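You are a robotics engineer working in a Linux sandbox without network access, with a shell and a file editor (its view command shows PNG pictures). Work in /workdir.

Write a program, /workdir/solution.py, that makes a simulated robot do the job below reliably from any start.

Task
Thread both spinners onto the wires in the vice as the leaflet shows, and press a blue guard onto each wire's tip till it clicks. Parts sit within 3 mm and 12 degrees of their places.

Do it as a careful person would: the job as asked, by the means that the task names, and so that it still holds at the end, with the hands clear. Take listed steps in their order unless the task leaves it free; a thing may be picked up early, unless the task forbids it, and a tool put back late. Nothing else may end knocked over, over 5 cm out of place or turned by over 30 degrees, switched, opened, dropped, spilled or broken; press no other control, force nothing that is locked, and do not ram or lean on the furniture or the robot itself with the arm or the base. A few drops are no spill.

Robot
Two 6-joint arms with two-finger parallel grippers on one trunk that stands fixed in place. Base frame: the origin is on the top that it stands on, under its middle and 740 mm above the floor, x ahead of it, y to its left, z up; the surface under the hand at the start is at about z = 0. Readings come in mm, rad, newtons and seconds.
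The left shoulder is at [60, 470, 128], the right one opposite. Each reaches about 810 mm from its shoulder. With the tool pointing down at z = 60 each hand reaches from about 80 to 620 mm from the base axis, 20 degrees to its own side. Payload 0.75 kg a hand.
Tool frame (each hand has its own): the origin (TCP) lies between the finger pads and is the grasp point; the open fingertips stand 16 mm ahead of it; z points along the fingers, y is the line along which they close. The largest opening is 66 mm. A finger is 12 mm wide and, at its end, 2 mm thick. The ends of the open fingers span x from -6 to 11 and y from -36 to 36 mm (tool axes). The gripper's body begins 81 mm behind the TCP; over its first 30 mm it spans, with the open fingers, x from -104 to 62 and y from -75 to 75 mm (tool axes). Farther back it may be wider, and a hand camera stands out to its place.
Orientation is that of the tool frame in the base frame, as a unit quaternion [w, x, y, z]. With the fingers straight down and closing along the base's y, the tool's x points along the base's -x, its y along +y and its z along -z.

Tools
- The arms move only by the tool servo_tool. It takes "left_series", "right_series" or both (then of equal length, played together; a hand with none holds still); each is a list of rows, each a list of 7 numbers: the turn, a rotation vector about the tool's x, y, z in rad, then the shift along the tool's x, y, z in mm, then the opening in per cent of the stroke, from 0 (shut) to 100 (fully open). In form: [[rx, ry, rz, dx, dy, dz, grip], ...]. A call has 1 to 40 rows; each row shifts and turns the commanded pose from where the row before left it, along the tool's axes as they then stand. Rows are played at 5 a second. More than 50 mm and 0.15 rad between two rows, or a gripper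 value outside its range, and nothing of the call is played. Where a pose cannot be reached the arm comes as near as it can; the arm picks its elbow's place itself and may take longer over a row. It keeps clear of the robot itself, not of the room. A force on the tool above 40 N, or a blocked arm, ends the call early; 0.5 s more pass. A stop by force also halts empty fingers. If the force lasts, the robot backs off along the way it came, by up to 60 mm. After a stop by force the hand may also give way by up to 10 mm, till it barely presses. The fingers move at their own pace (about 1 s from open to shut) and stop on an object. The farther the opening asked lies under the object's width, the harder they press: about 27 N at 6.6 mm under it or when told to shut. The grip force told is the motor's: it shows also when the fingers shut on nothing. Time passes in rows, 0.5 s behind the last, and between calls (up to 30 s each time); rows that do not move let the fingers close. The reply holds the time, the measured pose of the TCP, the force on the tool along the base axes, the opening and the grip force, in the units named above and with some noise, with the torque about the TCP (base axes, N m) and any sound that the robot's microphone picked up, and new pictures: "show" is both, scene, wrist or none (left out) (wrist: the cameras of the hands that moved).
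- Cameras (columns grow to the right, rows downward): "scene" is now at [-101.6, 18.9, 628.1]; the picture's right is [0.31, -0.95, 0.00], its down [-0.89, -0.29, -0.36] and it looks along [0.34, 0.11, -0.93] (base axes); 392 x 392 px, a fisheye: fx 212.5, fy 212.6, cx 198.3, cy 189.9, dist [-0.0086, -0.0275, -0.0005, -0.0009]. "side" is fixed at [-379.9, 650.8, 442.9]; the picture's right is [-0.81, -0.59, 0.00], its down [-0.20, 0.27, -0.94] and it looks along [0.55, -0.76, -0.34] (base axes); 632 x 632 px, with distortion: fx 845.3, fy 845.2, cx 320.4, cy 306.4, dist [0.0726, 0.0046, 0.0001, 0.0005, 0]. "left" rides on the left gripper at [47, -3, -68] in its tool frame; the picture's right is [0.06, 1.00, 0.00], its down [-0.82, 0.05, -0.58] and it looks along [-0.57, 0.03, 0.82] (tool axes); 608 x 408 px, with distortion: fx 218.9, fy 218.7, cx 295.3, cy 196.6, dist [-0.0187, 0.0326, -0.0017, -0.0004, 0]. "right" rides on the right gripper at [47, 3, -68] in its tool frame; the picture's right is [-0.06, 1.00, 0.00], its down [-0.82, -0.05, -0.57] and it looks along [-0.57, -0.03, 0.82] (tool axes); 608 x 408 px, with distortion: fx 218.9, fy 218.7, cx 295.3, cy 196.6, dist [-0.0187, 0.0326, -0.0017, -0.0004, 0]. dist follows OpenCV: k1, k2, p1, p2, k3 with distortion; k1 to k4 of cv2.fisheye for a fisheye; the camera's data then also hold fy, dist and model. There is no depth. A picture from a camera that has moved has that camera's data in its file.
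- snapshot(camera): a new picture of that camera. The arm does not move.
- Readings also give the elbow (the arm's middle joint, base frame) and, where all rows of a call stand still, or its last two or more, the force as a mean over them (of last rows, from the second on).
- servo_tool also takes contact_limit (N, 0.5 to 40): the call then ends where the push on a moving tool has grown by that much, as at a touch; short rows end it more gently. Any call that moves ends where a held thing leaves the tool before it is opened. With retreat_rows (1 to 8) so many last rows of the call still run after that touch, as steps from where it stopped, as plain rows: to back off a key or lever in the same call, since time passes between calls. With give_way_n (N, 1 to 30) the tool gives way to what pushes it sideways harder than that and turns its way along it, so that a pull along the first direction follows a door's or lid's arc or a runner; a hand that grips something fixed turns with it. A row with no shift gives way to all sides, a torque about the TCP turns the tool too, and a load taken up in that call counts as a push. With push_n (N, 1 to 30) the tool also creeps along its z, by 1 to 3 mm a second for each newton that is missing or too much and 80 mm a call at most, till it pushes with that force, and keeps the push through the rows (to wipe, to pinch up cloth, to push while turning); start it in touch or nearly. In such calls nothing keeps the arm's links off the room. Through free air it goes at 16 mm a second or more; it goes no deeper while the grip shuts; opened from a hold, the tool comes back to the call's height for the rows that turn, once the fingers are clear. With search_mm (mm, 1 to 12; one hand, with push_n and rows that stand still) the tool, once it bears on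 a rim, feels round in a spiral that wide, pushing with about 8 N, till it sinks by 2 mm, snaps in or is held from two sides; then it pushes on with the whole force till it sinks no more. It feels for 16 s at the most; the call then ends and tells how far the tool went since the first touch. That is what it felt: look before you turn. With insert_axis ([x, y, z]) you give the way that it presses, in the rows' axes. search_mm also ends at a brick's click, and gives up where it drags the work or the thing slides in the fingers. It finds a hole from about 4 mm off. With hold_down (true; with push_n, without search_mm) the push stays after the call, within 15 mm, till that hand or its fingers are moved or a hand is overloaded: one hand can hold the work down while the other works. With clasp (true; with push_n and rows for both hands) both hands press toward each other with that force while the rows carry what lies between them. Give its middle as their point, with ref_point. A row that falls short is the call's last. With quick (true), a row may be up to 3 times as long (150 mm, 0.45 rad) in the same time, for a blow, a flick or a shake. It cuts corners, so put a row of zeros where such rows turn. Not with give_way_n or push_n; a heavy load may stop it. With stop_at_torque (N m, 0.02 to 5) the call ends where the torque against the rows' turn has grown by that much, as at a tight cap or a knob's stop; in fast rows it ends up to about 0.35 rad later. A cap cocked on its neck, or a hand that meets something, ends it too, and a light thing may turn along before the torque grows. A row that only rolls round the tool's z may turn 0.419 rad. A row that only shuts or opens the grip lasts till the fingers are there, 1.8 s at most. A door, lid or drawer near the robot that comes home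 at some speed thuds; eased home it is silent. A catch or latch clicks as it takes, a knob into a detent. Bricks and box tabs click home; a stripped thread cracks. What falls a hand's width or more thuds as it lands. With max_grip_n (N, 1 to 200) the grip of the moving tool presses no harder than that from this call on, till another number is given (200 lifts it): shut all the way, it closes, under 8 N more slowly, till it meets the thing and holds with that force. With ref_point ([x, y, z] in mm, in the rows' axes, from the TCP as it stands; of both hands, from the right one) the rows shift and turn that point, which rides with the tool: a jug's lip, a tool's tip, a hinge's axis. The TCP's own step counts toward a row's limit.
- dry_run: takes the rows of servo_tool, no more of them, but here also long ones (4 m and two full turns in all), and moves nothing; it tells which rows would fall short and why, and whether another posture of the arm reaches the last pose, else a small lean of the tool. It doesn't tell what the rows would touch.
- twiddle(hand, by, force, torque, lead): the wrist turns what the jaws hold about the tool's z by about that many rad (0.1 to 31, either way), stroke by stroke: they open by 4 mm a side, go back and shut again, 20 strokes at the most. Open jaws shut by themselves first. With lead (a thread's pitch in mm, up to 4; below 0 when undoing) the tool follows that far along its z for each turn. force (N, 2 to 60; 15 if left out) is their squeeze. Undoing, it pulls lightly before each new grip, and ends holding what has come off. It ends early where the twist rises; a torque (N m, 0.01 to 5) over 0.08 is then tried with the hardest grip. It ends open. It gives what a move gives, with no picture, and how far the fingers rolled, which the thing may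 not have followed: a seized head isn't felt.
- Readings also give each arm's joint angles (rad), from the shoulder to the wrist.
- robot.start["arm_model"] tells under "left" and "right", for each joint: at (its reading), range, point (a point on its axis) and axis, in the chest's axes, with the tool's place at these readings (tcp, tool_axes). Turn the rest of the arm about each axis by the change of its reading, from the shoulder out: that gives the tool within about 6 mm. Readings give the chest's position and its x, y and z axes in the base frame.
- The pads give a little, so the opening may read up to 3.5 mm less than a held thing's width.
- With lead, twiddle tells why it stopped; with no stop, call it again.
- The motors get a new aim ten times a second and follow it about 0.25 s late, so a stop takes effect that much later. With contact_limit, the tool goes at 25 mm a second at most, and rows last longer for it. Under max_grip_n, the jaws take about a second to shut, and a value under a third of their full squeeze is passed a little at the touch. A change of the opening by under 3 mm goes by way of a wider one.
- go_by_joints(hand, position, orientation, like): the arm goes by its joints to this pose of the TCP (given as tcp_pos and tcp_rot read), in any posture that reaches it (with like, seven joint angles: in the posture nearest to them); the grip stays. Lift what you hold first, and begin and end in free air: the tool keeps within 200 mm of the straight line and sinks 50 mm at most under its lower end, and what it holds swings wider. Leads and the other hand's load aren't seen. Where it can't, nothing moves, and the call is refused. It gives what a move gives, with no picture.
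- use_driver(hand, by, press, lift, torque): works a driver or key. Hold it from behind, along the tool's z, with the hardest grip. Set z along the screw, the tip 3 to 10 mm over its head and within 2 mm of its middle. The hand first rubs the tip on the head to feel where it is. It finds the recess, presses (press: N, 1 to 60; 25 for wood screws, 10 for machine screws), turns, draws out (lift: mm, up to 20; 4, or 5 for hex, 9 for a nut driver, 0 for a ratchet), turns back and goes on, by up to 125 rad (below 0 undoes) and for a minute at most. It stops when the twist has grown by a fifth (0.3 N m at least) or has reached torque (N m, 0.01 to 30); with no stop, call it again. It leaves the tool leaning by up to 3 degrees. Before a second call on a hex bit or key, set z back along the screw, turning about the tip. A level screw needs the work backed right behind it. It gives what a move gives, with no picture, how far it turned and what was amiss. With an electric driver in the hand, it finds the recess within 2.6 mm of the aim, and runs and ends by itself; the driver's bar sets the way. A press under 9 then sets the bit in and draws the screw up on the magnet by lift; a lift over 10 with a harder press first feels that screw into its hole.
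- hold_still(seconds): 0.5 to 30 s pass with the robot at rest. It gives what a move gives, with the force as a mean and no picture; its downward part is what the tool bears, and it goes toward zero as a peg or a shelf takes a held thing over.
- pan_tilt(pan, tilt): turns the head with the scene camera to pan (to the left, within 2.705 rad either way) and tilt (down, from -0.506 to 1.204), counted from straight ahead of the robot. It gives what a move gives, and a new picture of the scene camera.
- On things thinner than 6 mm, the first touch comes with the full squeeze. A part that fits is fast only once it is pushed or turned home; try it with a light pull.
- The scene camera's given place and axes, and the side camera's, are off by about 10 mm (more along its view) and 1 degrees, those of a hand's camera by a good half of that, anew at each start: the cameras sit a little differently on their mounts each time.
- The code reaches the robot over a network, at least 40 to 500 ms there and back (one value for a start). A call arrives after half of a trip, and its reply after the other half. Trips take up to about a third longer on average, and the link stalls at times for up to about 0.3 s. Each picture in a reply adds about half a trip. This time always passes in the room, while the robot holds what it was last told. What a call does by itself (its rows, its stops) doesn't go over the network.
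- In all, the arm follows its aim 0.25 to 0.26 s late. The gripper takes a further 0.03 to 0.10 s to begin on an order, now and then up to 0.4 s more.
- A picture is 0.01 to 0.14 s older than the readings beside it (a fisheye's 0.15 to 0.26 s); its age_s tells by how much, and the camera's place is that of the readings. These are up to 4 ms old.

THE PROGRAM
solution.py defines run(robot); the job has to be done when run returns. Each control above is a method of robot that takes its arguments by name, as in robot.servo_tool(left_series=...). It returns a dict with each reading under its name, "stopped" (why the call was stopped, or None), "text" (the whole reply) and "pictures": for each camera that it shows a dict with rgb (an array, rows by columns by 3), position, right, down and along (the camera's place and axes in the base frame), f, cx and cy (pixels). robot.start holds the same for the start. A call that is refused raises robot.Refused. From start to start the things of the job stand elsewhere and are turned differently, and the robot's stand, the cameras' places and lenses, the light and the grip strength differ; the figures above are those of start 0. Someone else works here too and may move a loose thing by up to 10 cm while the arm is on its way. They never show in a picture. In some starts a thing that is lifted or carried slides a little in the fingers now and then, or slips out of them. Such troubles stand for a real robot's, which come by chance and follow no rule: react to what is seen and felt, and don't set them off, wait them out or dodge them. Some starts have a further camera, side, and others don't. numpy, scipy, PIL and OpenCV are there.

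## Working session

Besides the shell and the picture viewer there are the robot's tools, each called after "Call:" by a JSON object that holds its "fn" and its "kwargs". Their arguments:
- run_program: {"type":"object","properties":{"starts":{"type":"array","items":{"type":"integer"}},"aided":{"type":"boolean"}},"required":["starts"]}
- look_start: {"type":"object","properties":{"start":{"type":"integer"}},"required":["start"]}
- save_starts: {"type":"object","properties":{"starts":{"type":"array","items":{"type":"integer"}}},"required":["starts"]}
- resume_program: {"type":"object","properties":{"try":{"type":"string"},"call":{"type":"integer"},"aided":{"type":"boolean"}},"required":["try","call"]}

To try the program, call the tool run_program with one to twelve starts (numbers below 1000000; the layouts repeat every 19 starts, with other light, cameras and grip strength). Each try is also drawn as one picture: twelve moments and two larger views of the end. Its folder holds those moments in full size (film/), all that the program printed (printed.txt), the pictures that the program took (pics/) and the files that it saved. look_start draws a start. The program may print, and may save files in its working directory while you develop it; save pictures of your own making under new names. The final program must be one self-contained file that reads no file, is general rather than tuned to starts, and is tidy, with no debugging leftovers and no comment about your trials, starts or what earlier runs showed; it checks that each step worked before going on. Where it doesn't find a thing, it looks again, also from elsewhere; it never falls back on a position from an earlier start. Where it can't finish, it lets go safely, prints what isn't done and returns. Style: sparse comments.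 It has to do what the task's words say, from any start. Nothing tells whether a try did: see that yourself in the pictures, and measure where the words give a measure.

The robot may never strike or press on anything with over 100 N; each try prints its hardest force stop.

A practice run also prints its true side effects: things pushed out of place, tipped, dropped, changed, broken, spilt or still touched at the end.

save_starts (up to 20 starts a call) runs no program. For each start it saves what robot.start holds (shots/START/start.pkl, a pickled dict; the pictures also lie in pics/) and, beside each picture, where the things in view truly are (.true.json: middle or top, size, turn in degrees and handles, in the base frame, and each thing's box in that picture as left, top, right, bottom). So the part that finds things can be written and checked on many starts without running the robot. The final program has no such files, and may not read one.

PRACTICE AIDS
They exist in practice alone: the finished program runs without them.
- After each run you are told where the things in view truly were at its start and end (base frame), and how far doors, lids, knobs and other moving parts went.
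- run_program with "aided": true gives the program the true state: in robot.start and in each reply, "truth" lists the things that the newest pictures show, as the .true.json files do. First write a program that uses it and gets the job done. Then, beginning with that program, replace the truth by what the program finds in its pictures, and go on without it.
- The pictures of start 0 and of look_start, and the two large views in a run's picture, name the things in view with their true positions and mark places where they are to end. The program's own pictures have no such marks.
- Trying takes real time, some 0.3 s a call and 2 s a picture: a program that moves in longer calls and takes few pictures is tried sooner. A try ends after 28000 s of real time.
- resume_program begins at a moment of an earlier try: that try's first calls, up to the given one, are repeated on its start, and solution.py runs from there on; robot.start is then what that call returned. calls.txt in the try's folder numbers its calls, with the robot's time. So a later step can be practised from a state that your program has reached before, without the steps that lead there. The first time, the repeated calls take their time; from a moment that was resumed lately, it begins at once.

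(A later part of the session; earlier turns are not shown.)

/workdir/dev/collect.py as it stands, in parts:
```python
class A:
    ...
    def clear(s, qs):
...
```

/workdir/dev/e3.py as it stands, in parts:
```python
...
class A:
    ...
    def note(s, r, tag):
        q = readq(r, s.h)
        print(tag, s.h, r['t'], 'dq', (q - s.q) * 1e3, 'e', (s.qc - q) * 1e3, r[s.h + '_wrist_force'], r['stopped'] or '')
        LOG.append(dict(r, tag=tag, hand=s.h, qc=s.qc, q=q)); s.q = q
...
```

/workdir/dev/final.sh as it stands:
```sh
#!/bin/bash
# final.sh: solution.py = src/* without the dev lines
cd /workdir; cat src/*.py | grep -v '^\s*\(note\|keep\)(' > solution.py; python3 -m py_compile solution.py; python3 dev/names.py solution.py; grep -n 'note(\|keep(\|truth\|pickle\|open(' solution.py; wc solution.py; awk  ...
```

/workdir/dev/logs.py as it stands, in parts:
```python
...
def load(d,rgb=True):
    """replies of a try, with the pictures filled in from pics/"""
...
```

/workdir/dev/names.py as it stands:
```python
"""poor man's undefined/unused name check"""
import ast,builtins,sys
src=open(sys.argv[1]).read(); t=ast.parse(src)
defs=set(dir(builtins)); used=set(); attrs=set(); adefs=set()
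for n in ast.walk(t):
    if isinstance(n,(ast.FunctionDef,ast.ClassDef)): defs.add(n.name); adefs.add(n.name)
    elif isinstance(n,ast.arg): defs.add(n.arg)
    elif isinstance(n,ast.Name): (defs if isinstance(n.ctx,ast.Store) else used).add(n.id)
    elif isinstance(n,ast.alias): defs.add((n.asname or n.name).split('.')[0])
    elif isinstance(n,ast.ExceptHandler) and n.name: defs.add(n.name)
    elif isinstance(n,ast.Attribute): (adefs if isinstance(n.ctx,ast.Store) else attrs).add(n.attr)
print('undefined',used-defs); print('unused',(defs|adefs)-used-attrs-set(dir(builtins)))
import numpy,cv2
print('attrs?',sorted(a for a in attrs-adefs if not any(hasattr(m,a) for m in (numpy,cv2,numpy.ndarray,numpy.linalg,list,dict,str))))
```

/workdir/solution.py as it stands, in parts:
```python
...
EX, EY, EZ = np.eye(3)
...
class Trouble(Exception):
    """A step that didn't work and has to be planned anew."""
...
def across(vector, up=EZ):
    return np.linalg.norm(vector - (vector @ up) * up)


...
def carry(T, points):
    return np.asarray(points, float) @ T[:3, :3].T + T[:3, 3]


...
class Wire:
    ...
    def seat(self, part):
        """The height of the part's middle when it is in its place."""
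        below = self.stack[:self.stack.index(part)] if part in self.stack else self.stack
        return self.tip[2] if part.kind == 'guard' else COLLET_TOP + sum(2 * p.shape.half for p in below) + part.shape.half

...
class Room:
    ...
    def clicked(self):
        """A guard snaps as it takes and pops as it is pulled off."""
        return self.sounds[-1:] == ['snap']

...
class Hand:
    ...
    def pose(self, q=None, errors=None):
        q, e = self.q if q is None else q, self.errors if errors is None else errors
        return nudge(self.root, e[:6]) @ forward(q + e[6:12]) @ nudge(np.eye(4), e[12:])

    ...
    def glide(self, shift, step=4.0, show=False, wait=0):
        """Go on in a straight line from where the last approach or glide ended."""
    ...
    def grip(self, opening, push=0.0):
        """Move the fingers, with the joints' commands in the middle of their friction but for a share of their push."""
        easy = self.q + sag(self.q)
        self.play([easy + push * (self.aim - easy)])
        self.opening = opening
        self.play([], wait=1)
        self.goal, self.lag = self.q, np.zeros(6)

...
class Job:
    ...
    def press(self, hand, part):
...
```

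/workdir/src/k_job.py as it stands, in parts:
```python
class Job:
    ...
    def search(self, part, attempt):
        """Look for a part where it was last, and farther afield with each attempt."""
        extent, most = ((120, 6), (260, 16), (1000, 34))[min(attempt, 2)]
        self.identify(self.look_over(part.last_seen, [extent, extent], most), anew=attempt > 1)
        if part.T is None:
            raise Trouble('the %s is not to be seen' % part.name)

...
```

```bash
cd /workdir && sed -n 95,259p src/e_parts.py
```

```text
class Part:
    """T is its pose in the kit's frame while it rests, `grip` its pose in the tool frame while it is held."""

    def __init__(self, name):
        self.name, (self.colour, self.kind) = name, name.split()
        self.shape = SHAPES.get(name) or SHAPES[self.kind]
        self.T, self.grip, self.taken, self.on_peg = None, None, None, False
        self.views, self.last_seen, self.inspected, self.lay = [], np.zeros(3), False, np.eye(3)
        self.failed_grasps, self.not_at = [], []

    def rods(self):
        return [(carry(self.T, a), carry(self.T, b), r) for a, b, r in self.shape.rods]

    def balls(self):
        return np.array([[*carry(self.grip, p), r] for a, b, r in self.shape.rods for p in np.linspace(a, b, 3)])

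    def cue(self, inner, outer):
        step = ramp(np.linalg.norm(inner - outer, axis=-1), 0.05, 0.25)
        if self.colour == 'silver' or self.colour in ('white', 'black') and self.grip is not None:
            return step
        if self.colour == 'black':
            return ramp((outer - inner).mean(-1), 0.08, 0.35)
        if self.colour == 'white':
            return np.maximum(ramp((inner - outer)[..., 2], 0.03, 0.2), 0.3 * step)
        toward = (unit(HUES[self.colour] - hue(outer)) * hue(inner - outer)).sum(-1)
        return np.maximum(ramp(toward, 0.03, 0.22), 0.2 * step)

    def edges(self, view, T, reach):
        pieces, groups = [carry(T, piece) for piece in self.shape.pieces], []
        rings = [view.project(piece[view.hull(piece)]) for piece in pieces] if self.shape.wings else []
        for i, piece in enumerate(pieces):
            points, tangents = outline(view, piece, 1.5)
            free = np.ones(len(points), bool)
            for ring in rings[:i] + rings[i + 1:]:
                side, to = np.roll(ring, -1, 0) - ring, view.project(points)[:, None] - ring
                free &= (side[:, 0] * to[..., 1] - side[:, 1] * to[..., 0]).min(1) < 0
            groups.append(Edges(view, points[free], tangents[free], self.cue, reach))
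        distance = np.linalg.norm(view.eye - T[:3, 3])
        close, circle = distance < 135, lathe([(1, 0)], 20 if distance < 135 else 10) @ T[:3, :3].T
        for end, face in zip((-1, 1), self.shape.profile[[0, -1]]):
            normal = end * T[:3, 2]
            facing = unit(view.eye - carry(T, face[1] * EZ)) @ normal
            rims = [(BORE, face[1])] * (end in self.shape.holes) + [face] * bool(close or self.colour in ('silver', 'brass'))
            rims += [(r, z) for r, z in self.shape.creases if z * end > 0 and facing > 0.75 and distance < 170]
            if reach <= 4 and facing > 0.35:
                groups += [Edges(view, carry(T, z * EZ) + r * circle, np.cross(circle, normal), any_step, min(reach, 3))
                           for r, z in rims]
        return [g for g in groups if g.count]

    def fit(self, views, guess, spread, reaches, T=None):
        """The pose that lays the part on its edges in the views, the share of them that match, and its covariance."""
        stiffness = np.linalg.inv(spread) if np.ndim(spread) == 2 else np.diag(np.asarray(spread, float) ** -2)
        T, share, information = guess if T is None else T, 0, 0
        for reach in reaches:
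            groups = [g for view in views for g in self.edges(view, T, reach)]
            if sum(g.count for g in groups) < 12:
                return T, 0, np.linalg.inv(stiffness)
            step, information, match = settle(groups, [g.motion(T[:3, 3]) for g in groups], gap(guess, T), stiffness,
                                              narrowing(reach))
            T, share = nudge(T, step), match.mean()
        return T, share, np.linalg.inv(stiffness + information)

    def bore_scores(self, view, guess, attitudes):
        """How well each attitude of a bead near the guessed place suits a picture."""
        ball, middle = lathe([(np.sqrt(BALL ** 2 - z * z), z) for z in np.linspace(-6, 6, 11)]), guess
        for reach in (6, 3):
            edges = Edges(view, *outline(view, ball + middle, 1), self.cue, reach)
            if edges.count:
                middle = middle + settle([edges], [edges.slope], guess - middle, np.eye(3) / 4, narrowing(reach))[0]
        return bead_shading(view, middle, np.array(attitudes)[:, :, 2])

    def lose(self, reason):
        self.not_at.append(self.T[:3, 3])
        self.T, self.grip, self.on_peg = None, None, False
        raise Trouble('the %s %s' % (self.name, reason))

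    def recheck(self, view, loose):
        """The pose of the resting part as this picture has it."""
        T, share, _ = self.fit([view], self.T, [loose, loose, 0.3, 0.01, 0.01, 0.02], (10, 6, 4, 3))
        note('recheck', self.name, share, gap(T, self.T), int(view.matched))
        if share < 0.28:
            self.lose('is no longer where it was')
        return T

    def in_hand(self, view, knocked=False):
        """The pose of the held part from the holder's picture; it may have slid, and a bead or a knocked part turned."""
        view.hidden[:] = 0
        expected, closing = view.tool @ self.taken, view.tool[:3, 1]
        side = unit(np.cross(closing, expected[:3, 3] - view.eye))
        axes = np.c_[side, closing, np.cross(side, closing)]

        def best(spread, reaches, starts):
            poses = [nudge(expected, np.kron(np.eye(2), axes) @ start) for start in np.array(starts, float)]
            return max((self.fit([view], expected, turned(axes, spread), reaches, pose) for pose in poses),
                       key=lambda found: found[1])[:2]

        T, share = best([0.6, 0.3, 0.6, 0.02, 0.04, 0.02], (4, 4, 3), [np.zeros(6)])
        note('held', self.name, share, gap(inverse(view.tool) @ T, self.taken), int(view.matched))
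        others = [(*best([3, 0.4, 2, 0.02, 0.03, 0.02], (8, 4, 4, 3), [[x, 0, 0, 0, 0, 0] for x in (0, -3, 3, -6, 6)]), 0.1)]
        if self.kind == 'bead':
            rolls = [[0, 0, 0, a, b, 0] for a in np.linspace(-0.45, 0.45, 7) for b in (0, -0.3, 0.3)[:1 + 2 * knocked]]
            rolled, fit = best([1, 0.3, 0.7, 0.3, 0.25 if knocked else 0.04, 0.1], (4, 3, 3), rolls)
            far = ramp(np.linalg.norm(gap(rolled, expected)[3:]), 0.3, 0.8)
            others.append((rolled, fit, 0.02 if knocked else 0.02 + 0.1 * far))
        else:
            turns = [[x, 0, 0, 0, b, 0] for x in (0, -2.5, 2.5) for b in (0, -0.2, 0.2, -0.4, 0.4)]
            others.append((*best([2.5, 0.4, 1.5, 0.03, 0.25, 0.03], (4, 4, 3, 3), turns), 0.06 if knocked else 0.2))
        moved, better, handicap = max(others, key=lambda other: other[1] - other[2])
        if better - handicap > share:
            note('  SLID', better, handicap, gap(inverse(view.tool) @ moved, self.taken))
            T, self.taken = moved, inverse(view.tool) @ moved
        self.grip = inverse(view.tool) @ T
        return T

    def tint(self, views, T):
        """The colour that the views show where the part would be."""
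        colours = [np.zeros((0, 3))]
        for view in views:
            inside = np.zeros_like(view.hidden)
            for piece in self.shape.pieces:
                view.paint(inside, carry(T, piece))
            colours.append(view.rgb[(cv2.erode(inside, None) > 0) & (view.hidden == 0)])
        colours = np.vstack(colours)
        return np.log(np.median(colours, 0) + 12) if len(colours) else np.zeros(3)

    def takes(self, colour):
        """Whether a colour can be this part's."""
        off = {name: np.linalg.norm((hue(colour) - h) * [1.5, 1]) for name, h in HUES.items()}
        return off[self.colour] < min(off.values()) + (0.3 if self.colour in ('brass', 'yellow') else 0.15)

    def matches(self, views, T):
        """The stricter test for a fitted pose: brass in the shade is nearly grey, but still yellowish."""
        colour = self.tint(views, T)
        return self.takes(colour) and not (self.colour in ('silver', 'white', 'black') and hue(colour) @ [-1, 1] > 0.32)

    def rest(self, views, starts, reaches, loose=4.0):
        """The best of some resting poses, fitted to the views, with its share of matching edges."""
        found = []
        for T in starts:
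            level = upright(T)
            spread = [0.4, 0.01, 0.01, 0.3 if self.shape.wings else 0.01] if level else [1.5, 0.2, 0.2, 0.3]
            for _ in range(1 + level):
                T, share, _ = self.fit(views, T, [loose, loose, *spread], reaches)
            found.append((T, share + 0.03 * (level and T[2, 2] > 0)))
        note('  rest', self.name, [(round(float(f[1]), 2), int(np.degrees(np.arccos(np.clip(f[0][2, 2], -1, 1))))) for f in sorted(found, key=lambda f: -f[1])[:4]]) if loose < 4 else 0
        return max(found, key=lambda f: f[1])

    def examine(self, views):
        """How the part rests, from new close views; tried from all its attitudes, and once more if that moves it."""
        T, shape = self.T, self.shape
        if self.kind == 'bead':
            T = shape.resting(np.eye(3), T[:3, 3])
            middle = self.fit(views, T, [3, 3, 1, 0.01, 0.01, 0.01], (10, 8, 4, 3))[0][:3, 3]
            attitudes = [np.eye(3)] + [rot(EZ * h * DEG) @ rot(EY * t * DEG)
                                       for t in (52, 66, 79, 90) for h in range(0, 360, 12)]
            scores = sum((self.bore_scores(view, middle, attitudes) for view in views), np.eye(len(attitudes))[0] / 20)
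            T = shape.resting(attitudes[np.argmax(scores)], middle)
            return self.fit(views, T, [1.5, 1.5, 0.7, 0.01, 0.01, 0.01], (4, 3))[:2]
        for _ in range(3):
            headings = heading_of(T) + np.array([0, -0.25, 0.25]) if shape.wings else np.arange(6) * np.pi / 6
            starts = [T] + [shape.resting(R, T[:3, 3]) for R in shape.attitudes(headings)]
            T, share = self.rest((views + self.views)[:4], starts, (8, 4, 3, 3), 2)
            if np.linalg.norm((T - starts[0])[:3, 3]) < 1.5:
                break
        return T, share
```

```bash
cd /workdir && grep -n "guard\|PRESS\|entered\|over tip\|force\|TROUBLE" runs/036_start399/notes.txt | awk -F: '$1>0' | grep -n "PRESS" | head -3; grep -n "PICK blue guard" runs/036_start399/notes.txt | head; n=$(grep -n "PICK blue guard" runs/036_start399/notes.txt | head -1 | cut -d: -f1); sed -n "$n,\$p" runs/036_start399/notes.txt | grep -v "approach\|  rest" | cut -c1-170 | head -90; grep -n "def squared" -A8 src/*.py
```

```text
63:244:297 t701 PRESS [ 1.09 0.44 -2.15] [-50.86 -50.56 175.12] [0.70 -1.40 2.60] 11.30
64:245:298 t702 PRESS [ 1.23 0.82 -3.57] [-51. -50.97 174.05] [1.50 -2.40 7.20] 11.30
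65:246:299 t703 PRESS [ 1.35 0.85 -6.13] [-51.14 -51.06 174.19] [0.50 0.90 6.40] 11.30
186:237 t568 PICK blue guard left lean 32.00 cost 0.20 26.00 0 True
200:261 t621 PICK blue guard left lean 40.00 cost 0.31 25.97 0 True
273:328 t751 PICK blue guard left lean 48.00 cost 0.17 25.99 0 True
278:332 t761 PICK blue guard right lean 87.65 cost 0.84 25.96 0 True
362:417 t914 PICK blue guard right lean 80.00 cost 0.81 25.96 0 True
367:421 t924 PICK blue guard right lean 72.00 cost 0.58 26.00 0 True
475:531 t1120 PICK blue guard right lean 72.00 cost 0.58 26.00 0 True
480:535 t1130 PICK blue guard right lean 88.00 cost 0.88 26.00 0 True
566:617 t1280 PICK blue guard right lean 80.80 cost 0.86 26.00 0 True
571:621 t1291 PICK blue guard right lean 72.00 cost 0.58 26.00 0 True
237 t568 PICK blue guard left lean 32.00 cost 0.20 26.00 0 True
240 t580 recheck blue guard 0.97 [-0.12 0.02 0.02 -0. -0. 0. ] 37
240 t580 inspect blue guard 0.98 [-0.11 0.08 0.18 -0. -0. -0. ]
240 t580 recheck blue guard 0.97 [-0.12 0.02 0.02 -0. -0. 0. ] 37
242 t583 recheck blue guard 0.90 [-0.17 -0.04 0.12 -0. -0. -0. ] 43
243 t585 down [ -0.1 -0.61 -16.41] [-0.11 0.75 1.22 0.01 -0. -0. ]
245 t587 shut 11.50 12.00 [-0.39 1.32 0.78 0.01 -0. 0. ]
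247 t590 INJECT plate blue guard [-63.34 411.51 8.01] base [107.7 359.65 8.47] gap 3.81
254 t606 TROUBLE left the blue guard at the plate
261 t621 found [[blue guard [-63. 411. 8.]]]
261 t621 PICK blue guard left lean 40.00 cost 0.31 25.97 0 True
262 t626 recheck blue guard 0.82 [ 0.33 -0.23 0.01 0. 0. 0. ] 14
262 t626 inspect blue guard 0.82 [ 0.2 -0.09 -0.21 -0. 0. 0. ]
262 t626 recheck blue guard 0.82 [ 0.33 -0.23 0.01 0. 0. 0. ] 14
265 t632 recheck blue guard 0.85 [ 0.17 0.16 0.2 -0.01 0. 0. ] 7
266 t634 down [ -1.05 7.48 -14.31] [-0.73 -1.23 0.9 -0. -0. -0. ]
268 t636 shut 11.30 11.97 [-0.81 -1.17 0.56 -0. 0. -0. ]
271 t647 held blue guard 0.85 [-0.32 0.12 -0.58 -0. -0.01 -0. ] 189
276 t657 held blue guard 0.86 [-0.32 0.12 -0.58 -0. -0.01 -0. ] 184
276 t657 over tip [-0.7 0.23 3.6 ]
277 t660  force [-0.40 -0.40 5.00]
277 t660 held blue guard 0.86 [-0.33 0.12 -0.56 -0. -0.01 -0. ] 184
277 t660 entered [-1.18 -1.12 -0.63]
278 t662  force [0.40 1.60 6.10]
278 t662 held blue guard 0.90 [-0.04 0.14 0.45 -0.01 0.09 -0.01] 179
278 t662 entered [-1. -3.66 -2.1 ]
278 t662 TROUBLE the blue guard missed the wire
281 t666 held blue guard 0.90 [-0.04 0.12 0.43 -0.01 0.09 -0.01] 185
282 t668 held blue guard 0.86 [-0.3 0.1 -0.68 -0.01 -0.05 -0.01] 190
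289 t684 held blue guard 0.88 [-0.04 0.13 0.51 -0.01 0.09 -0. ] 139
289 t684 over tip [-1.7 -1.12 4.44]
295 t697 held blue guard 0.88 [ 0.01 0.13 0.33 -0.01 0.09 -0. ] 189
295 t697 over tip [0.02 0.52 5.3 ]
296 t700  force [-1.40 0.50 1.10]
296 t700 held blue guard 0.89 [-0. 0.14 0.36 -0.01 0.09 -0. ] 178
296 t700 entered [-1.22 -0.13 -6.24]
297 t701 PRESS [ 1.09 0.44 -2.15] [-50.86 -50.56 175.12] [0.70 -1.40 2.60] 11.30
298 t702 PRESS [ 1.23 0.82 -3.57] [-51. -50.97 174.05] [1.50 -2.40 7.20] 11.30
299 t703 PRESS [ 1.35 0.85 -6.13] [-51.14 -51.06 174.19] [0.50 0.90 6.40] 11.30
300 t704 PRESS [ 1.25 0.95 -7.15] [-51.07 -51.19 172.77] [1.20 -1.70 9.20] 11.30
301 t706 PRESS [ 1.32 1.19 -9.56] [-51.14 -51.44 172.68] [0.20 2.70 10.30] 11.30
302 t707 PRESS [ 1.46 1.3 -11.98] [-51.28 -51.6 172.65] [0.30 4.60 11.30] 11.30
303 t708 PRESS [ 1.37 1.26 -14.43] [-51.18 -51.57 172.6 ] [2.10 2.20 14.40] 11.30
304 t709 PRESS [ 1.45 1.28 -16.81] [-51.22 -51.67 172.53] [0.50 3.40 13.60] 11.30
305 t711 PRESS [ 1.8 1.62 -18.94] [-51.58 -52.02 172.18] [1.80 1.50 16.70] 11.30
306 t712 PRESS [ 1.82 1.92 -21.2 ] [-51.61 -52.36 171.96] [0.60 2.00 17.20] 11.00
307 t713 PRESS [ 2.06 2.18 -23.27] [-51.85 -52.66 171.57] [0.70 3.90 16.70] 11.20
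308 t714 PRESS [ 3.32 2.98 -24.27] [-53.12 -53.49 170.12] [1.00 1.80 19.20] 11.30
309 t716 PRESS [ 3.83 4.64 -24.08] [-53.62 -55.18 167.45] [0.00 1.10 18.30] 11.30
310 t717 PRESS [ 5.92 4.95 -10.45] [-55.73 -55.31 151.15] [-0.30 -4.70 11.60] 8.50
311 t718 PRESS [ 5.76 5.01 -11.56] [-55.56 -55.38 149.77] [-0.90 -3.80 9.30] 8.40
312 t719 PRESS [ 5.86 4.85 -11.73] [-55.66 -55.22 147.43] [-0.20 -5.00 11.20] 8.40
313 t720 PRESS [ 5.84 5.04 -12.69] [-55.63 -55.4 145.88] [0.20 -1.80 9.30] 8.40
314 t722 PRESS [ 6.17 5.01 -13.2 ] [-55.99 -55.35 143.91] [-0.60 -4.10 11.20] 8.40
315 t723 PRESS [ 6.04 5.27 -12.97] [-55.85 -55.64 141.2 ] [-0.50 -4.20 12.00] 8.10
316 t724 PRESS [ 6.13 5.25 -13.96] [-55.93 -55.63 139.69] [-0.40 -3.20 10.80] 8.10
316 t724 TROUBLE the blue guard did not click
319 t729 held blue guard 0.36 [-1.79 -0.04 -0.95 0. 0.06 0. ] 152
319 t729  SLID 0.48 0.06 [-0.77 0.38 -6.79 0. -0.64 -0.01]
320 t732 held blue guard 0.39 [ 0.3 -0.24 -0.48 0. 0.02 0.01] 10
320 t732  SLID 0.62 0.20 [ 3.58 -0.32 -6.07 0.01 0.26 0.02]
320 t732 TROUBLE the blue guard has shifted in the fingers
322 t734 held blue guard 0.67 [ 0.32 -0.05 -0.51 0. 0. 0.01] 10
322 t734 SET DOWN blue guard [58. 40. 18.5] 0.64
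328 t751 PICK blue guard left lean 48.00 cost 0.17 25.99 0 True
330 t753 recheck blue guard 0.58 [-3.3 4.88 -0.02 -0. -0. 0.02] 63
332 t761 inspect blue guard 0.81 [-3.29 4.86 -2.5 -0.7 1.68 0.61]
332 t761 PICK blue guard right lean 87.65 cost 0.84 25.96 0 True
334 t769 recheck blue guard 0.87 [ 0.43 0.03 -0.07 -0. -0. -0.01] 73
337 t774 recheck blue guard 0.73 [ 0. 0.6 -0.32 -0. -0. -0. ] 66
338 t776 down [ 0.82 0.58 -13.63] [ 0.14 2.03 0.07 0. -0. -0. ]
340 t778 shut 11.30 11.96 [ 0.79 2.63 -0.52 0. -0. -0. ]
343 t788 held blue guard 0.60 [-0.32 -0.05 0.66 0. 0.1 0. ] 25
347 t796 held blue guard 0.59 [-0.31 -0.02 0.5 0. 0.13 -0. ] 58
347 t796 over tip [-0.29 0.18 4.53]
348 t799  force [0.40 0.20 1.90]
348 t799 held blue guard 0.59 [-0.28 -0.02 0.51 -0. 0.13 -0.01] 73
348 t799 entered [ 0.03 0.48 -5.35]
349 t800 PRESS [-0.55 -1.09 0.43] [-49.03 -49.36 173.19] [1.00 0.30 2.90] 11.30
350 t801 PRESS [-0.6 -1.1 0.97] [-49. -49.36 170.14] [0.40 1.90 2.60] 11.30
351 t803 PRESS [ 0.39 -0.23 -0.04] [-50. -50.24 168.66] [1.10 1.80 3.00] 11.30
352 t804 PRESS [ 0.22 -0.29 0.04] [-49.84 -50.19 166.08] [0.10 0.90 2.80] 11.30
353 t805 PRESS [ 0.05 -0.37 -0.44] [-49.67 -50.11 164.06] [-0.50 2.00 2.50] 11.30
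354 t806 PRESS [ 0.35 -0.06 0.67] [-49.97 -50.42 160.45] [-0.60 0.70 2.90] 11.30
355 t807 PRESS [-0.05 -0.38 0.82] [-49.53 -50.08 157.82] [0.10 0.20 2.70] 11.30
356 t809 PRESS [0.38 0.2 1.78] [-49.98 -50.67 154.34] [1.10 1.00 1.80] 11.30
357 t810 PRESS [-0.13 -0.11 1.81] [-49.45 -50.34 151.81] [1.20 -0.30 3.30] 11.30
358 t811 PRESS [0.42 0.07 1.74] [-50.02 -50.53 149.38] [0.50 0.00 2.90] 11.30
359 t812 PRESS [0.68 0.46 2.02] [-50.28 -50.93 146.61] [0.90 0.70 2.80] 11.30
360 t814 PRESS [0.14 0.06 1.7 ] [-49.72 -50.51 144.43] [1.00 0.40 2.20] 11.30
src/e_parts.py:58:def squared(grip, half):
src/e_parts.py-59-    """A grip as it will be once the wire has rolled the part straight between the pads, about its lower hole."""
src/e_parts.py-60-    bore = grip[:3, 2]
src/e_parts.py-61-    R = rot(unit(np.cross(bore, bore * [1, 0, 1])) * np.arcsin(abs(bore[1]))) @ grip[:3, :3]
src/e_parts.py-62-    return frame(R, carry(grip, -half * EZ) + half * R[:, 2])
src/e_parts.py-63-
src/e_parts.py-64-
src/e_parts.py-65-def bead_shading(view, middle, bores):
src/e_parts.py-66-    """For each direction of the bore: how well a lit bead with its flats and hole explains the picture of it."""
```

```bash
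cd /workdir && export OMP_NUM_THREADS=1 OPENBLAS_NUM_THREADS=1 && python3 - <<'E'
import glob,re,numpy as np
np.set_printoptions(precision=2,suppress=True,linewidth=200)
from dev.h import *
num=lambda s:[float(x) for x in re.findall(r'-?\d+\.?\d*(?:e-?\d+)?',s)]
out=[]
for f in sorted(glob.glob('runs/0[23]*/notes.txt')):
    run=f.split('/')[1]
    if int(run[:3])<23: continue
    L=load(run,False)
    seq=[];ent=None;hand=None
    def flush():
        if seq:
            n0=seq[0][0]-1
            P=np.array([L[n][hand+'_tcp_pos'] for n in [n0]+[s[0] for s in seq]])
            d=P-P[0]
            ok=any('snap' in L[s[0]]['text'] for s in seq)
            F=[s[1][8] for s in seq]
            out.append((run,n0,ok,len(seq),np.hypot(d[:-1,0],d[:-1,1]).max(),max(F[:-1]+[0]),(ent[2]+8+d[:-1,2]).min(),ent[2]+8+d[-1,2]))
        seq.clear()
    for l in open(f):
        if not l[0].isdigit(): continue
        n=int(l.split()[0])
        if 'PRESS' in l: seq.append((n,num(l.split('PRESS')[1]))); continue
        flush()
        m=re.search(r'PICK (\w+ \w+) (\w+)',l)
        if m: hand=m.group(2)
        if 'entered' in l: ent=num(l.split('entered')[1])
    flush()
G=np.array([o[3:] for o in out if o[2]])
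print(len(G)); print(np.percentile(G,[0,1,5,50,95,99,100],axis=0))
for o in out:
    if not o[2]: print(o)
E
```

```text
90
[[ 1.    0.    0.    0.69 -0.21]
 [ 1.    0.    0.    1.16  0.16]
 [ 1.    0.    0.    1.48  0.68]
 [ 1.    0.    0.    2.54  1.65]
 [ 1.    0.    0.    4.32  3.54]
 [ 1.    0.    0.    5.21  4.31]
 [ 1.    0.    0.    5.34  4.44]]
('023_start133', 397, False, 5, np.float64(0.5099019513592774), 9.3, np.float64(2.260000000000023), np.float64(2.16))
('023_start133', 421, False, 4, np.float64(0.09999999999999964), 6.4, np.float64(1.559999999999989), np.float64(1.3600000000000003))
('023_start135', 386, False, 5, np.float64(0.14142135623732158), 4.8, np.float64(2.219999999999988), np.float64(2.0199999999999996))
('023_start135', 412, False, 4, np.float64(0.31622776601683594), 8.6, np.float64(1.9400000000000004), np.float64(1.9400000000000004))
('023_start138', 398, False, 8, np.float64(0.42426406871191447), 9.3, np.float64(1.2499999999999947), np.float64(1.1500000000000004))
('023_start138', 430, False, 5, np.float64(0.28284271247461107), 9.0, np.float64(1.3500000000000227), np.float64(1.25))
('023_start139', 418, False, 1, np.float64(0.0), 0, np.float64(3.3899999999999997), np.float64(1.989999999999994))
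('023_start139', 440, False, 4, np.float64(0.31622776601684516), 8.4, np.float64(1.3200000000000225), np.float64(1.0200000000000111))
('023_start141', 380, False, 1, np.float64(0.0), 0, np.float64(2.62), np.float64(2.5199999999999774))
('023_start141', 401, False, 3, np.float64(0.10000000000002274), 9.4, np.float64(1.4699999999999829), np.float64(1.3699999999999886))
('023_start143', 395, False, 2, np.float64(0.31622776601683344), 8.2, np.float64(1.7099999999999884), np.float64(1.609999999999994))
('023_start143', 416, False, 3, np.float64(0.20000000000000018), 8.3, np.float64(1.1200000000000054), np.float64(0.9200000000000168))
('023_start147', 459, False, 1, np.float64(0.0), 0, np.float64(3.1399999999999997), np.float64(2.8400000000000167))
('023_start147', 480, False, 4, np.float64(0.14142135623730523), 9.7, np.float64(1.709999999999983), np.float64(1.6099999999999888))
('023_start149', 390, False, 3, np.float64(0.20000000000000284), 8.4, np.float64(2.0500000000000114), np.float64(1.8499999999999943))
('023_start149', 413, False, 5, np.float64(0.2236067977499688), 6.6, np.float64(1.7199999999999944), np.float64(1.62))
('023_start150', 398, False, 1, np.float64(0.0), 0, np.float64(2.8899999999999997), np.float64(2.6899999999999826))
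('023_start150', 420, False, 4, np.float64(0.31622776601683683), 8.2, np.float64(1.659999999999994), np.float64(1.659999999999994))
('024_start152', 489, False, 5, np.float64(0.36055512754639024), 8.2, np.float64(2.170000000000023), np.float64(2.0700000000000003))
('024_start152', 512, False, 4, np.float64(0.44721359549995315), 6.9, np.float64(0.9800000000000004), np.float64(0.7799999999999834))
('024_start153', 373, False, 2, np.float64(0.22360679774997896), 9.5, np.float64(2.090000000000006), np.float64(2.090000000000006))
('024_start153', 394, False, 3, np.float64(0.0), 8.7, np.float64(2.0099999999999882), np.float64(1.8099999999999996))
('024_start155', 416, False, 1, np.float64(0.0), 0, np.float64(2.5300000000000002), np.float64(2.229999999999989))
('024_start155', 439, False, 3, np.float64(0.5000000000000001), 9.0, np.float64(2.0800000000000116), np.float64(1.9799999999999889))
('024_start157', 374, False, 2, np.float64(0.7071067811865496), 7.6, np.float64(2.09), np.float64(1.8900000000000112))
('024_start157', 399, False, 5, np.float64(0.14142135623730587), 8.6, np.float64(1.069999999999994), np.float64(0.8700000000000054))
('024_start159', 395, False, 5, np.float64(0.5385164807134462), 9.6, np.float64(2.4999999999999947), np.float64(2.4999999999999947))
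('024_start159', 423, False, 5, np.float64(0.3000000000000007), 8.4, np.float64(2.1199999999999886), np.float64(1.92))
('024_start161', 413, False, 2, np.float64(0.14142135623732158), 7.4, np.float64(2.0000000000000053), np.float64(1.699999999999994))
('024_start161', 440, False, 4, np.float64(0.3605551275463927), 7.8, np.float64(0.3600000000000003), np.float64(0.3600000000000003))
('024_start162', 412, False, 2, np.float64(0.30000000000001137), 7.9, np.float64(2.179999999999989), np.float64(2.179999999999989))
('024_start162', 434, False, 2, np.float64(0.2999999999999998), 9.4, np.float64(1.709999999999983), np.float64(1.6099999999999888))
('024_start164', 442, False, 1, np.float64(0.0), 0, np.float64(2.34), np.float64(2.139999999999983))
('024_start164', 461, False, 4, np.float64(0.29999999999999893), 10.3, np.float64(2.12), np.float64(2.12))
('024_start166', 375, False, 1, np.float64(0.0), 0, np.float64(3.29), np.float64(2.4899999999999887))
('024_start166', 399, False, 4, np.float64(0.31622776601684915), 6.6, np.float64(2.0599999999999827), np.float64(2.0599999999999827))
('024_start169', 411, False, 1, np.float64(0.0), 0, np.float64(2.55), np.float64(1.9500000000000055))
('024_start169', 431, False, 4, np.float64(0.42426406871193706), 9.6, np.float64(1.1900000000000226), np.float64(0.9900000000000055))
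('026_start202', 407, False, 1, np.float64(0.0), 0, np.float64(1.5599999999999996), np.float64(1.360000000000011))
('026_start211', 369, False, 4, np.float64(0.7071067811865496), 5.8, np.float64(1.7399999999999949), np.float64(1.3399999999999892))
('026_start211', 392, False, 4, np.float64(0.22360679774997658), 6.9, np.float64(2.229999999999988), np.float64(2.1299999999999937))
('026_start212', 399, False, 1, np.float64(0.0), 0, np.float64(2.3200000000000003), np.float64(2.019999999999989))
('026_start212', 419, False, 3, np.float64(0.565685424949242), 7.6, np.float64(1.9800000000000004), np.float64(1.7800000000000118))
('026_start213', 454, False, 2, np.float64(0.6708203932499369), 5.6, np.float64(2.4299999999999944), np.float64(2.1300000000000114))
('026_start213', 480, False, 3, np.float64(0.31622776601683605), 6.7, np.float64(1.440000000000011), np.float64(1.3399999999999883))
('026_start215', 426, False, 1, np.float64(0.0), 0, np.float64(2.9800000000000004), np.float64(1.5800000000000232))
('026_start215', 446, False, 4, np.float64(1.0770329614268923), 7.3, np.float64(1.450000000000017), np.float64(1.5500000000000114))
('026_start217', 473, False, 1, np.float64(0.0), 0, np.float64(2.7), np.float64(1.4999999999999831))
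('026_start217', 494, False, 3, np.float64(0.2236067977499765), 11.1, np.float64(1.5500000000000167), np.float64(1.449999999999994))
('026_start221', 410, False, 3, np.float64(0.412310562561765), 10.9, np.float64(1.5600000000000174), np.float64(1.3600000000000003))
('026_start222', 432, False, 6, np.float64(0.5385164807134462), 9.3, np.float64(2.3499999999999996), np.float64(2.249999999999977))
('026_start222', 463, False, 4, np.float64(0.8062257748298453), 8.0, np.float64(0.22000000000000064), np.float64(-0.07999999999998231))
('027_start223', 549, False, 1, np.float64(0.0), 0, np.float64(4.09), np.float64(2.9900000000000055))
('027_start223', 573, False, 3, np.float64(0.5099019513592774), 7.3, np.float64(1.5900000000000052), np.float64(1.4900000000000109))
('027_start224', 522, False, 1, np.float64(0.0), 0, np.float64(2.8600000000000003), np.float64(0.9599999999999946))
('027_start224', 546, False, 5, np.float64(1.1180339887499173), 9.0, np.float64(1.2000000000000002), np.float64(1.2999999999999945))
('027_start225', 492, False, 4, np.float64(0.7615773105863867), 6.3, np.float64(1.9500000000000117), np.float64(1.849999999999989))
('027_start225', 540, False, 5, np.float64(0.5385164807134504), 8.9, np.float64(0.6400000000000059), np.float64(0.5400000000000116))
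('027_start226', 448, False, 1, np.float64(0.0), 0, np.float64(2.5599999999999996), np.float64(2.360000000000011))
('027_start226', 469, False, 4, np.float64(0.3162277660168458), 8.2, np.float64(1.6399999999999944), np.float64(1.339999999999983))
('027_start227', 547, False, 4, np.float64(0.2236067977499758), 9.0, np.float64(1.7200000000000166), np.float64(1.5199999999999996))
('027_start230', 580, False, 1, np.float64(0.0), 0, np.float64(2.3600000000000003), np.float64(1.8600000000000003))
('027_start230', 603, False, 4, np.float64(0.5099019513592785), 8.4, np.float64(1.1499999999999888), np.float64(0.9500000000000002))
('030_start329', 545, False, 1, np.float64(0.0), 0, np.float64(2.5999999999999996), np.float64(1.699999999999994))
('030_start329', 565, False, 4, np.float64(0.1414213562373054), 8.7, np.float64(2.070000000000017), np.float64(1.9700000000000228))
('030_start331', 445, False, 2, np.float64(0.09999999999999432), 4.7, np.float64(1.9099999999999833), np.float64(1.7099999999999946))
('030_start331', 468, False, 2, np.float64(0.3605551275464082), 7.7, np.float64(2.1699999999999946), np.float64(2.0700000000000003))
('030_start332', 621, False, 1, np.float64(0.0), 0, np.float64(2.58), np.float64(2.280000000000017))
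('030_start332', 646, False, 1, np.float64(0.0), 0, np.float64(1.37), np.float64(0.8700000000000001))
('030_start335', 413, False, 1, np.float64(0.0), 0, np.float64(1.9100000000000001), np.float64(1.5099999999999945))
('030_start335', 491, False, 5, np.float64(1.220655561573371), 8.0, np.float64(-0.37999999999998835), np.float64(-0.4800000000000111))
('030_start336', 415, False, 6, np.float64(0.5830951894845285), 8.5, np.float64(1.909999999999994), np.float64(1.909999999999994))
('030_start336', 484, False, 6, np.float64(0.58309518948453), 8.7, np.float64(-0.3100000000000058), np.float64(-0.41000000000000014))
('030_start337', 478, False, 1, np.float64(0.0), 0, np.float64(3.2), np.float64(2.7999999999999945))
('030_start337', 500, False, 4, np.float64(0.509901951359283), 7.8, np.float64(2.0099999999999945), np.float64(1.9100000000000001))
('032_start300', 417, False, 5, np.float64(0.4123105625617736), 8.8, np.float64(1.8399999999999999), np.float64(1.8399999999999999))
('032_start300', 447, False, 6, np.float64(0.6403124237432886), 9.4, np.float64(1.400000000000011), np.float64(1.3000000000000167))
('032_start303', 409, False, 1, np.float64(0.0), 0, np.float64(2.9400000000000004), np.float64(2.0399999999999947))
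('032_start303', 431, False, 5, np.float64(0.44721359549995315), 9.2, np.float64(0.8999999999999941), np.float64(0.7999999999999998))
('032_start319', 427, False, 8, np.float64(0.31622776601683344), 8.5, np.float64(1.5800000000000054), np.float64(1.4799999999999827))
('032_start319', 458, False, 5, np.float64(0.36055512754639174), 8.6, np.float64(1.7500000000000053), np.float64(1.5500000000000167))
('032_start408', 475, False, 1, np.float64(0.0), 0, np.float64(0.6900000000000004), np.float64(0.39000000000001744))
('036_start300', 337, False, 5, np.float64(0.4000000000000057), 9.2, np.float64(1.9899999999999824), np.float64(1.7899999999999938))
('036_start303', 351, False, 4, np.float64(0.8944271909999159), 9.3, np.float64(1.4299999999999775), np.float64(1.3299999999999832))
('036_start399', 296, False, 20, np.float64(8.121576201698785), 19.2, np.float64(-32.339999999999996), np.float64(-33.839999999999996))
('036_start399', 348, False, 20, np.float64(1.2041594578792212), 3.3, np.float64(-48.05000000000002), np.float64(-50.95000000000001))
('036_start399', 377, False, 20, np.float64(2.765863337187854), 3.8, np.float64(-45.78), np.float64(-48.58))
('036_start399', 436, False, 20, np.float64(2.640075756488807), 4.0, np.float64(-45.29), np.float64(-48.190000000000005))
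('036_start399', 464, False, 20, np.float64(3.5128336140500602), 4.3, np.float64(-44.45999999999998), np.float64(-46.459999999999994))
('036_start399', 500, False, 20, np.float64(1.526433752247371), 3.0, np.float64(-46.22), np.float64(-49.519999999999996))
('036_start399', 550, False, 20, np.float64(1.824828759089465), 3.2, np.float64(-47.06000000000002), np.float64(-49.46000000000001))
('036_start399', 578, False, 20, np.float64(1.33416640641263), 2.9, np.float64(-45.69000000000001), np.float64(-48.19000000000001))
('036_start399', 635, False, 20, np.float64(1.7720045146669379), 2.9, np.float64(-46.250000000000014), np.float64(-48.750000000000014))
('036_start399', 665, False, 20, np.float64(3.3541019662496807), 3.4, np.float64(-44.559999999999995), np.float64(-47.15999999999999))
('036_start399', 729, False, 20, np.float64(2.599999999999992), 2.8, np.float64(-44.570000000000014), np.float64(-46.27))
('036_start399', 762, False, 20, np.float64(2.7202941017470876), 3.9, np.float64(-43.640000000000015), np.float64(-45.44000000000001))
('036_start399', 824, False, 20, np.float64(2.3345235059857488), 3.1, np.float64(-46.15000000000001), np.float64(-48.550000000000004))
('036_start399', 852, False, 20, np.float64(2.607680962081054), 3.3, np.float64(-46.81999999999999), np.float64(-48.719999999999985))
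('036_start399', 885, False, 8, np.float64(0.22360679774997896), 25.2, np.float64(4.87), np.float64(5.070000000000017))
('036_start399', 921, False, 20, np.float64(2.2472205054244303), 2.9, np.float64(-46.739999999999995), np.float64(-49.94))
('036_start403', 290, False, 2, np.float64(0.10000000000002274), 4.5, np.float64(1.7100000000000115), np.float64(1.4100000000000001))
('036_start408', 291, False, 1, np.float64(0.0), 0, np.float64(2.91), np.float64(2.7100000000000115))
('036_start416', 308, False, 2, np.float64(0.2236067977499726), 7.0, np.float64(1.5599999999999943), np.float64(1.3599999999999772))
```

```bash
cd /workdir && export OMP_NUM_THREADS=1 OPENBLAS_NUM_THREADS=1 && python3 - <<'E'
from dev.ed import sub
sub('k_job','''    def press(self, hand, part):
        for _ in range(20):
            if self.room.clicked():
                return
            reply = hand.glide(-2.5 * EZ, 1.3)
            note('PRESS', hand.pose(hand.goal)[:3, 3] - hand.pose()[:3, 3], carry(hand.pose(), part.grip[:3, 3]), reply[hand.name + '_wrist_force'], hand.width)
            if reply[hand.name + '_wrist_force'][2] > 26 and not self.room.clicked():
                break
        raise Trouble('the %s did not click' % part.name)
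''','''    def press(self, hand, part, depth):
        """Push a guard down till it clicks; stop if it leads the hand aside or past its seat, as that shoves the vice."""
        start = hand.pose()[:3, 3]
        for _ in range(14):
            if self.room.clicked():
                break
            force = hand.glide(-2.5 * EZ, 1.3)[hand.name + '_wrist_force'][2]
            moved = hand.pose()[:3, 3] - start
            note('PRESS', moved, depth, force, hand.width)
            if force > 20 or across(moved) > 1.6 or -moved[2] > depth + 4:
                break
        if not self.room.clicked():
            raise Trouble('the %s did not click' % part.name)
''')
sub('k_job','self.press(hand, part)\n','self.press(hand, part, T[2, 3] - wire.seat(part))\n')
E
dev/final.sh; diff <(cat data/keep/solution_031.py) solution.py
```

```text
undefined set()
unused {'__init__', 'run', '_'}
attrs? ['Refused', 'as_matrix', 'as_quat', 'as_rotvec', 'default_rng', 'dirichlet', 'findall', 'from_matrix', 'from_quat', 'go_by_joints', 'integers', 'pan_tilt', 'permutation', 'servo_tool', 'start', 'uniform']
 1694 11182 85440 solution.py
0
735c735,746
<     def rods(self, skip, fixed):
---
>     def to_feet(self, points):
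>         """Distance from the eight-sided plates on which the arms stand."""
>         x, y, z = np.moveaxis(carry(inverse(self.base), points), -1, 0)
>         x, y = abs(x - 60), abs(abs(y) - 470)
>         return np.maximum(np.max([x, y, (x + y) / np.sqrt(2)], 0) - 102, z - 9)
> 
>     def way_up(self, place):
>         """Straight up, but beside an arm's foot slanting away from its column."""
>         outward = min((place * [1, 1, 0] - carry(self.base, [60, y, 0]) for y in (-470, 470)), key=across)
>         return unit(EZ + 0.55 * ramp(across(outward), 145, 125) * unit(outward))
> 
>     def rods(self, skip, bare):
739,741c750,752
<         columns = [((x, y, 38), (60, y, 42), r) for y in (-470, 470) for x, r in ((60, 126), (-80, 65))]
<         rods += [(carry(self.base, a), carry(self.base, b), r) for a, b, r in (*mast, *columns)]
<         things = self.wires + [part for part in self.parts if part.T is not None and not fixed]
---
>         columns = [((x, y, z), (60, y, z), r) for y in (-470, 470) for x, z, r in ((60, 60, 117), (-80, 40, 65))]
>         rods += [(carry(self.base, a), carry(self.base, b), r) for a, b, r in (mast if bare else (*mast, *columns))]
>         things = self.wires + [part for part in self.parts if part.T is not None and not bare]
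745c756,757
<     def distance(self, points, skip=(), fixed=False):
---
>     def distance(self, points, skip=(), bare=False):
>         """How far points are from everything; `bare` leaves out the parts and the zones round the arms' columns."""
752c764
<                        to_rods(points, *self.rods(skip, fixed))], 0)
---
>                        self.to_feet(points), to_rods(points, *self.rods(skip, bare))], 0)
1133,1135c1145,1149
<     peaks &= (u < room.leaflet[0] + room.leaflet[1] * v - 7) | (abs(v + 12) > 245)
<     peaks &= on_vice == (to_box(points[..., :2], *VICE) == 0)
<     peaks[peaks] = room.distance(points[peaks] + 12 * EZ, fixed=True) > 4
---
>     to_leaflet = np.maximum(room.leaflet[0] + room.leaflet[1] * v - u + 3, abs(v + 12) - 236)
>     to_rim = np.minimum(to_leaflet, room.to_feet(points * [1, 1, 0]))
>     peaks &= (to_rim > 2) & (on_vice == (to_box(points[..., :2], *VICE) == 0))
>     peaks[peaks] = room.distance(points[peaks] + 12 * EZ, bare=True) > 4
>     odd -= 0.2 * (to_rim < 10)
1138c1152
<     for place, plain in sorted(zip(points[peaks], odd[peaks]), key=lambda peak: -peak[1])[:40]:
---
>     for place, plain in sorted(zip(points[peaks], odd[peaks]), key=lambda peak: -peak[1])[:50]:
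1189,1190c1203,1204
<     def __init__(self, part, axes, held, gape, aside):
<         self.choice, T, shape = (axes, held, gape, aside), part.T, part.shape
---
>     def __init__(self, part, axes, held, gape, aside, up):
>         self.choice, T, shape = (axes, held, gape, aside, up), part.T, part.shape
1194c1208
<         self.up = unit(EZ - R[2, 1] * R[:, 1])
---
>         self.up = unit(up - (up @ R[:, 1]) * R[:, 1])
1213c1227
< def grasps(part, asides):
---
> def grasps(part, asides=(0,), up=EZ):
1230c1244
<     found = [Grasp(part, axes, held, gape, aside) for axes, held in choices for gape in (14, 8) for aside in asides]
---
>     found = [Grasp(part, axes, held, gape, aside, up) for axes, held in choices for gape in (14, 8) for aside in asides]
1292c1306
<     for grasp in grasps(part, (0,) if wire else (0, -3, 3)):
---
>     for grasp in grasps(part, (0,) if wire else (0, -3, 3), hands[0].room.way_up(part.T[:3, 3])):
1309c1323
<     for grasp in grasps(part, (0,)):
---
>     for grasp in grasps(part):
1504,1505c1518,1521
<     def press(self, hand, part):
<         for _ in range(20):
---
>     def press(self, hand, part, depth):
>         """Push a guard down till it clicks; stop if it leads the hand aside or past its seat, as that shoves the vice."""
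>         start = hand.pose()[:3, 3]
>         for _ in range(14):
1507,1509d1522
<                 return
<             reply = hand.glide(-2.5 * EZ, 1.3)
<             if reply[hand.name + '_wrist_force'][2] > 26 and not self.room.clicked():
1511c1524,1529
<         raise Trouble('the %s did not click' % part.name)
---
>             force = hand.glide(-2.5 * EZ, 1.3)[hand.name + '_wrist_force'][2]
>             moved = hand.pose()[:3, 3] - start
>             if force > 20 or across(moved) > 1.6 or -moved[2] > depth + 4:
>                 break
>         if not self.room.clicked():
>             raise Trouble('the %s did not click' % part.name)
1523c1541
<             self.press(hand, part)
---
>             self.press(hand, part, T[2, 3] - wire.seat(part))
```

```bash
cd /workdir && cp solution.py data/keep/solution_037.py && cp -r src data/keep/src_run037 && df -h /workdir | tail -1
```

```text
/dev/vda        252G  3.0G   79G   4% /
```

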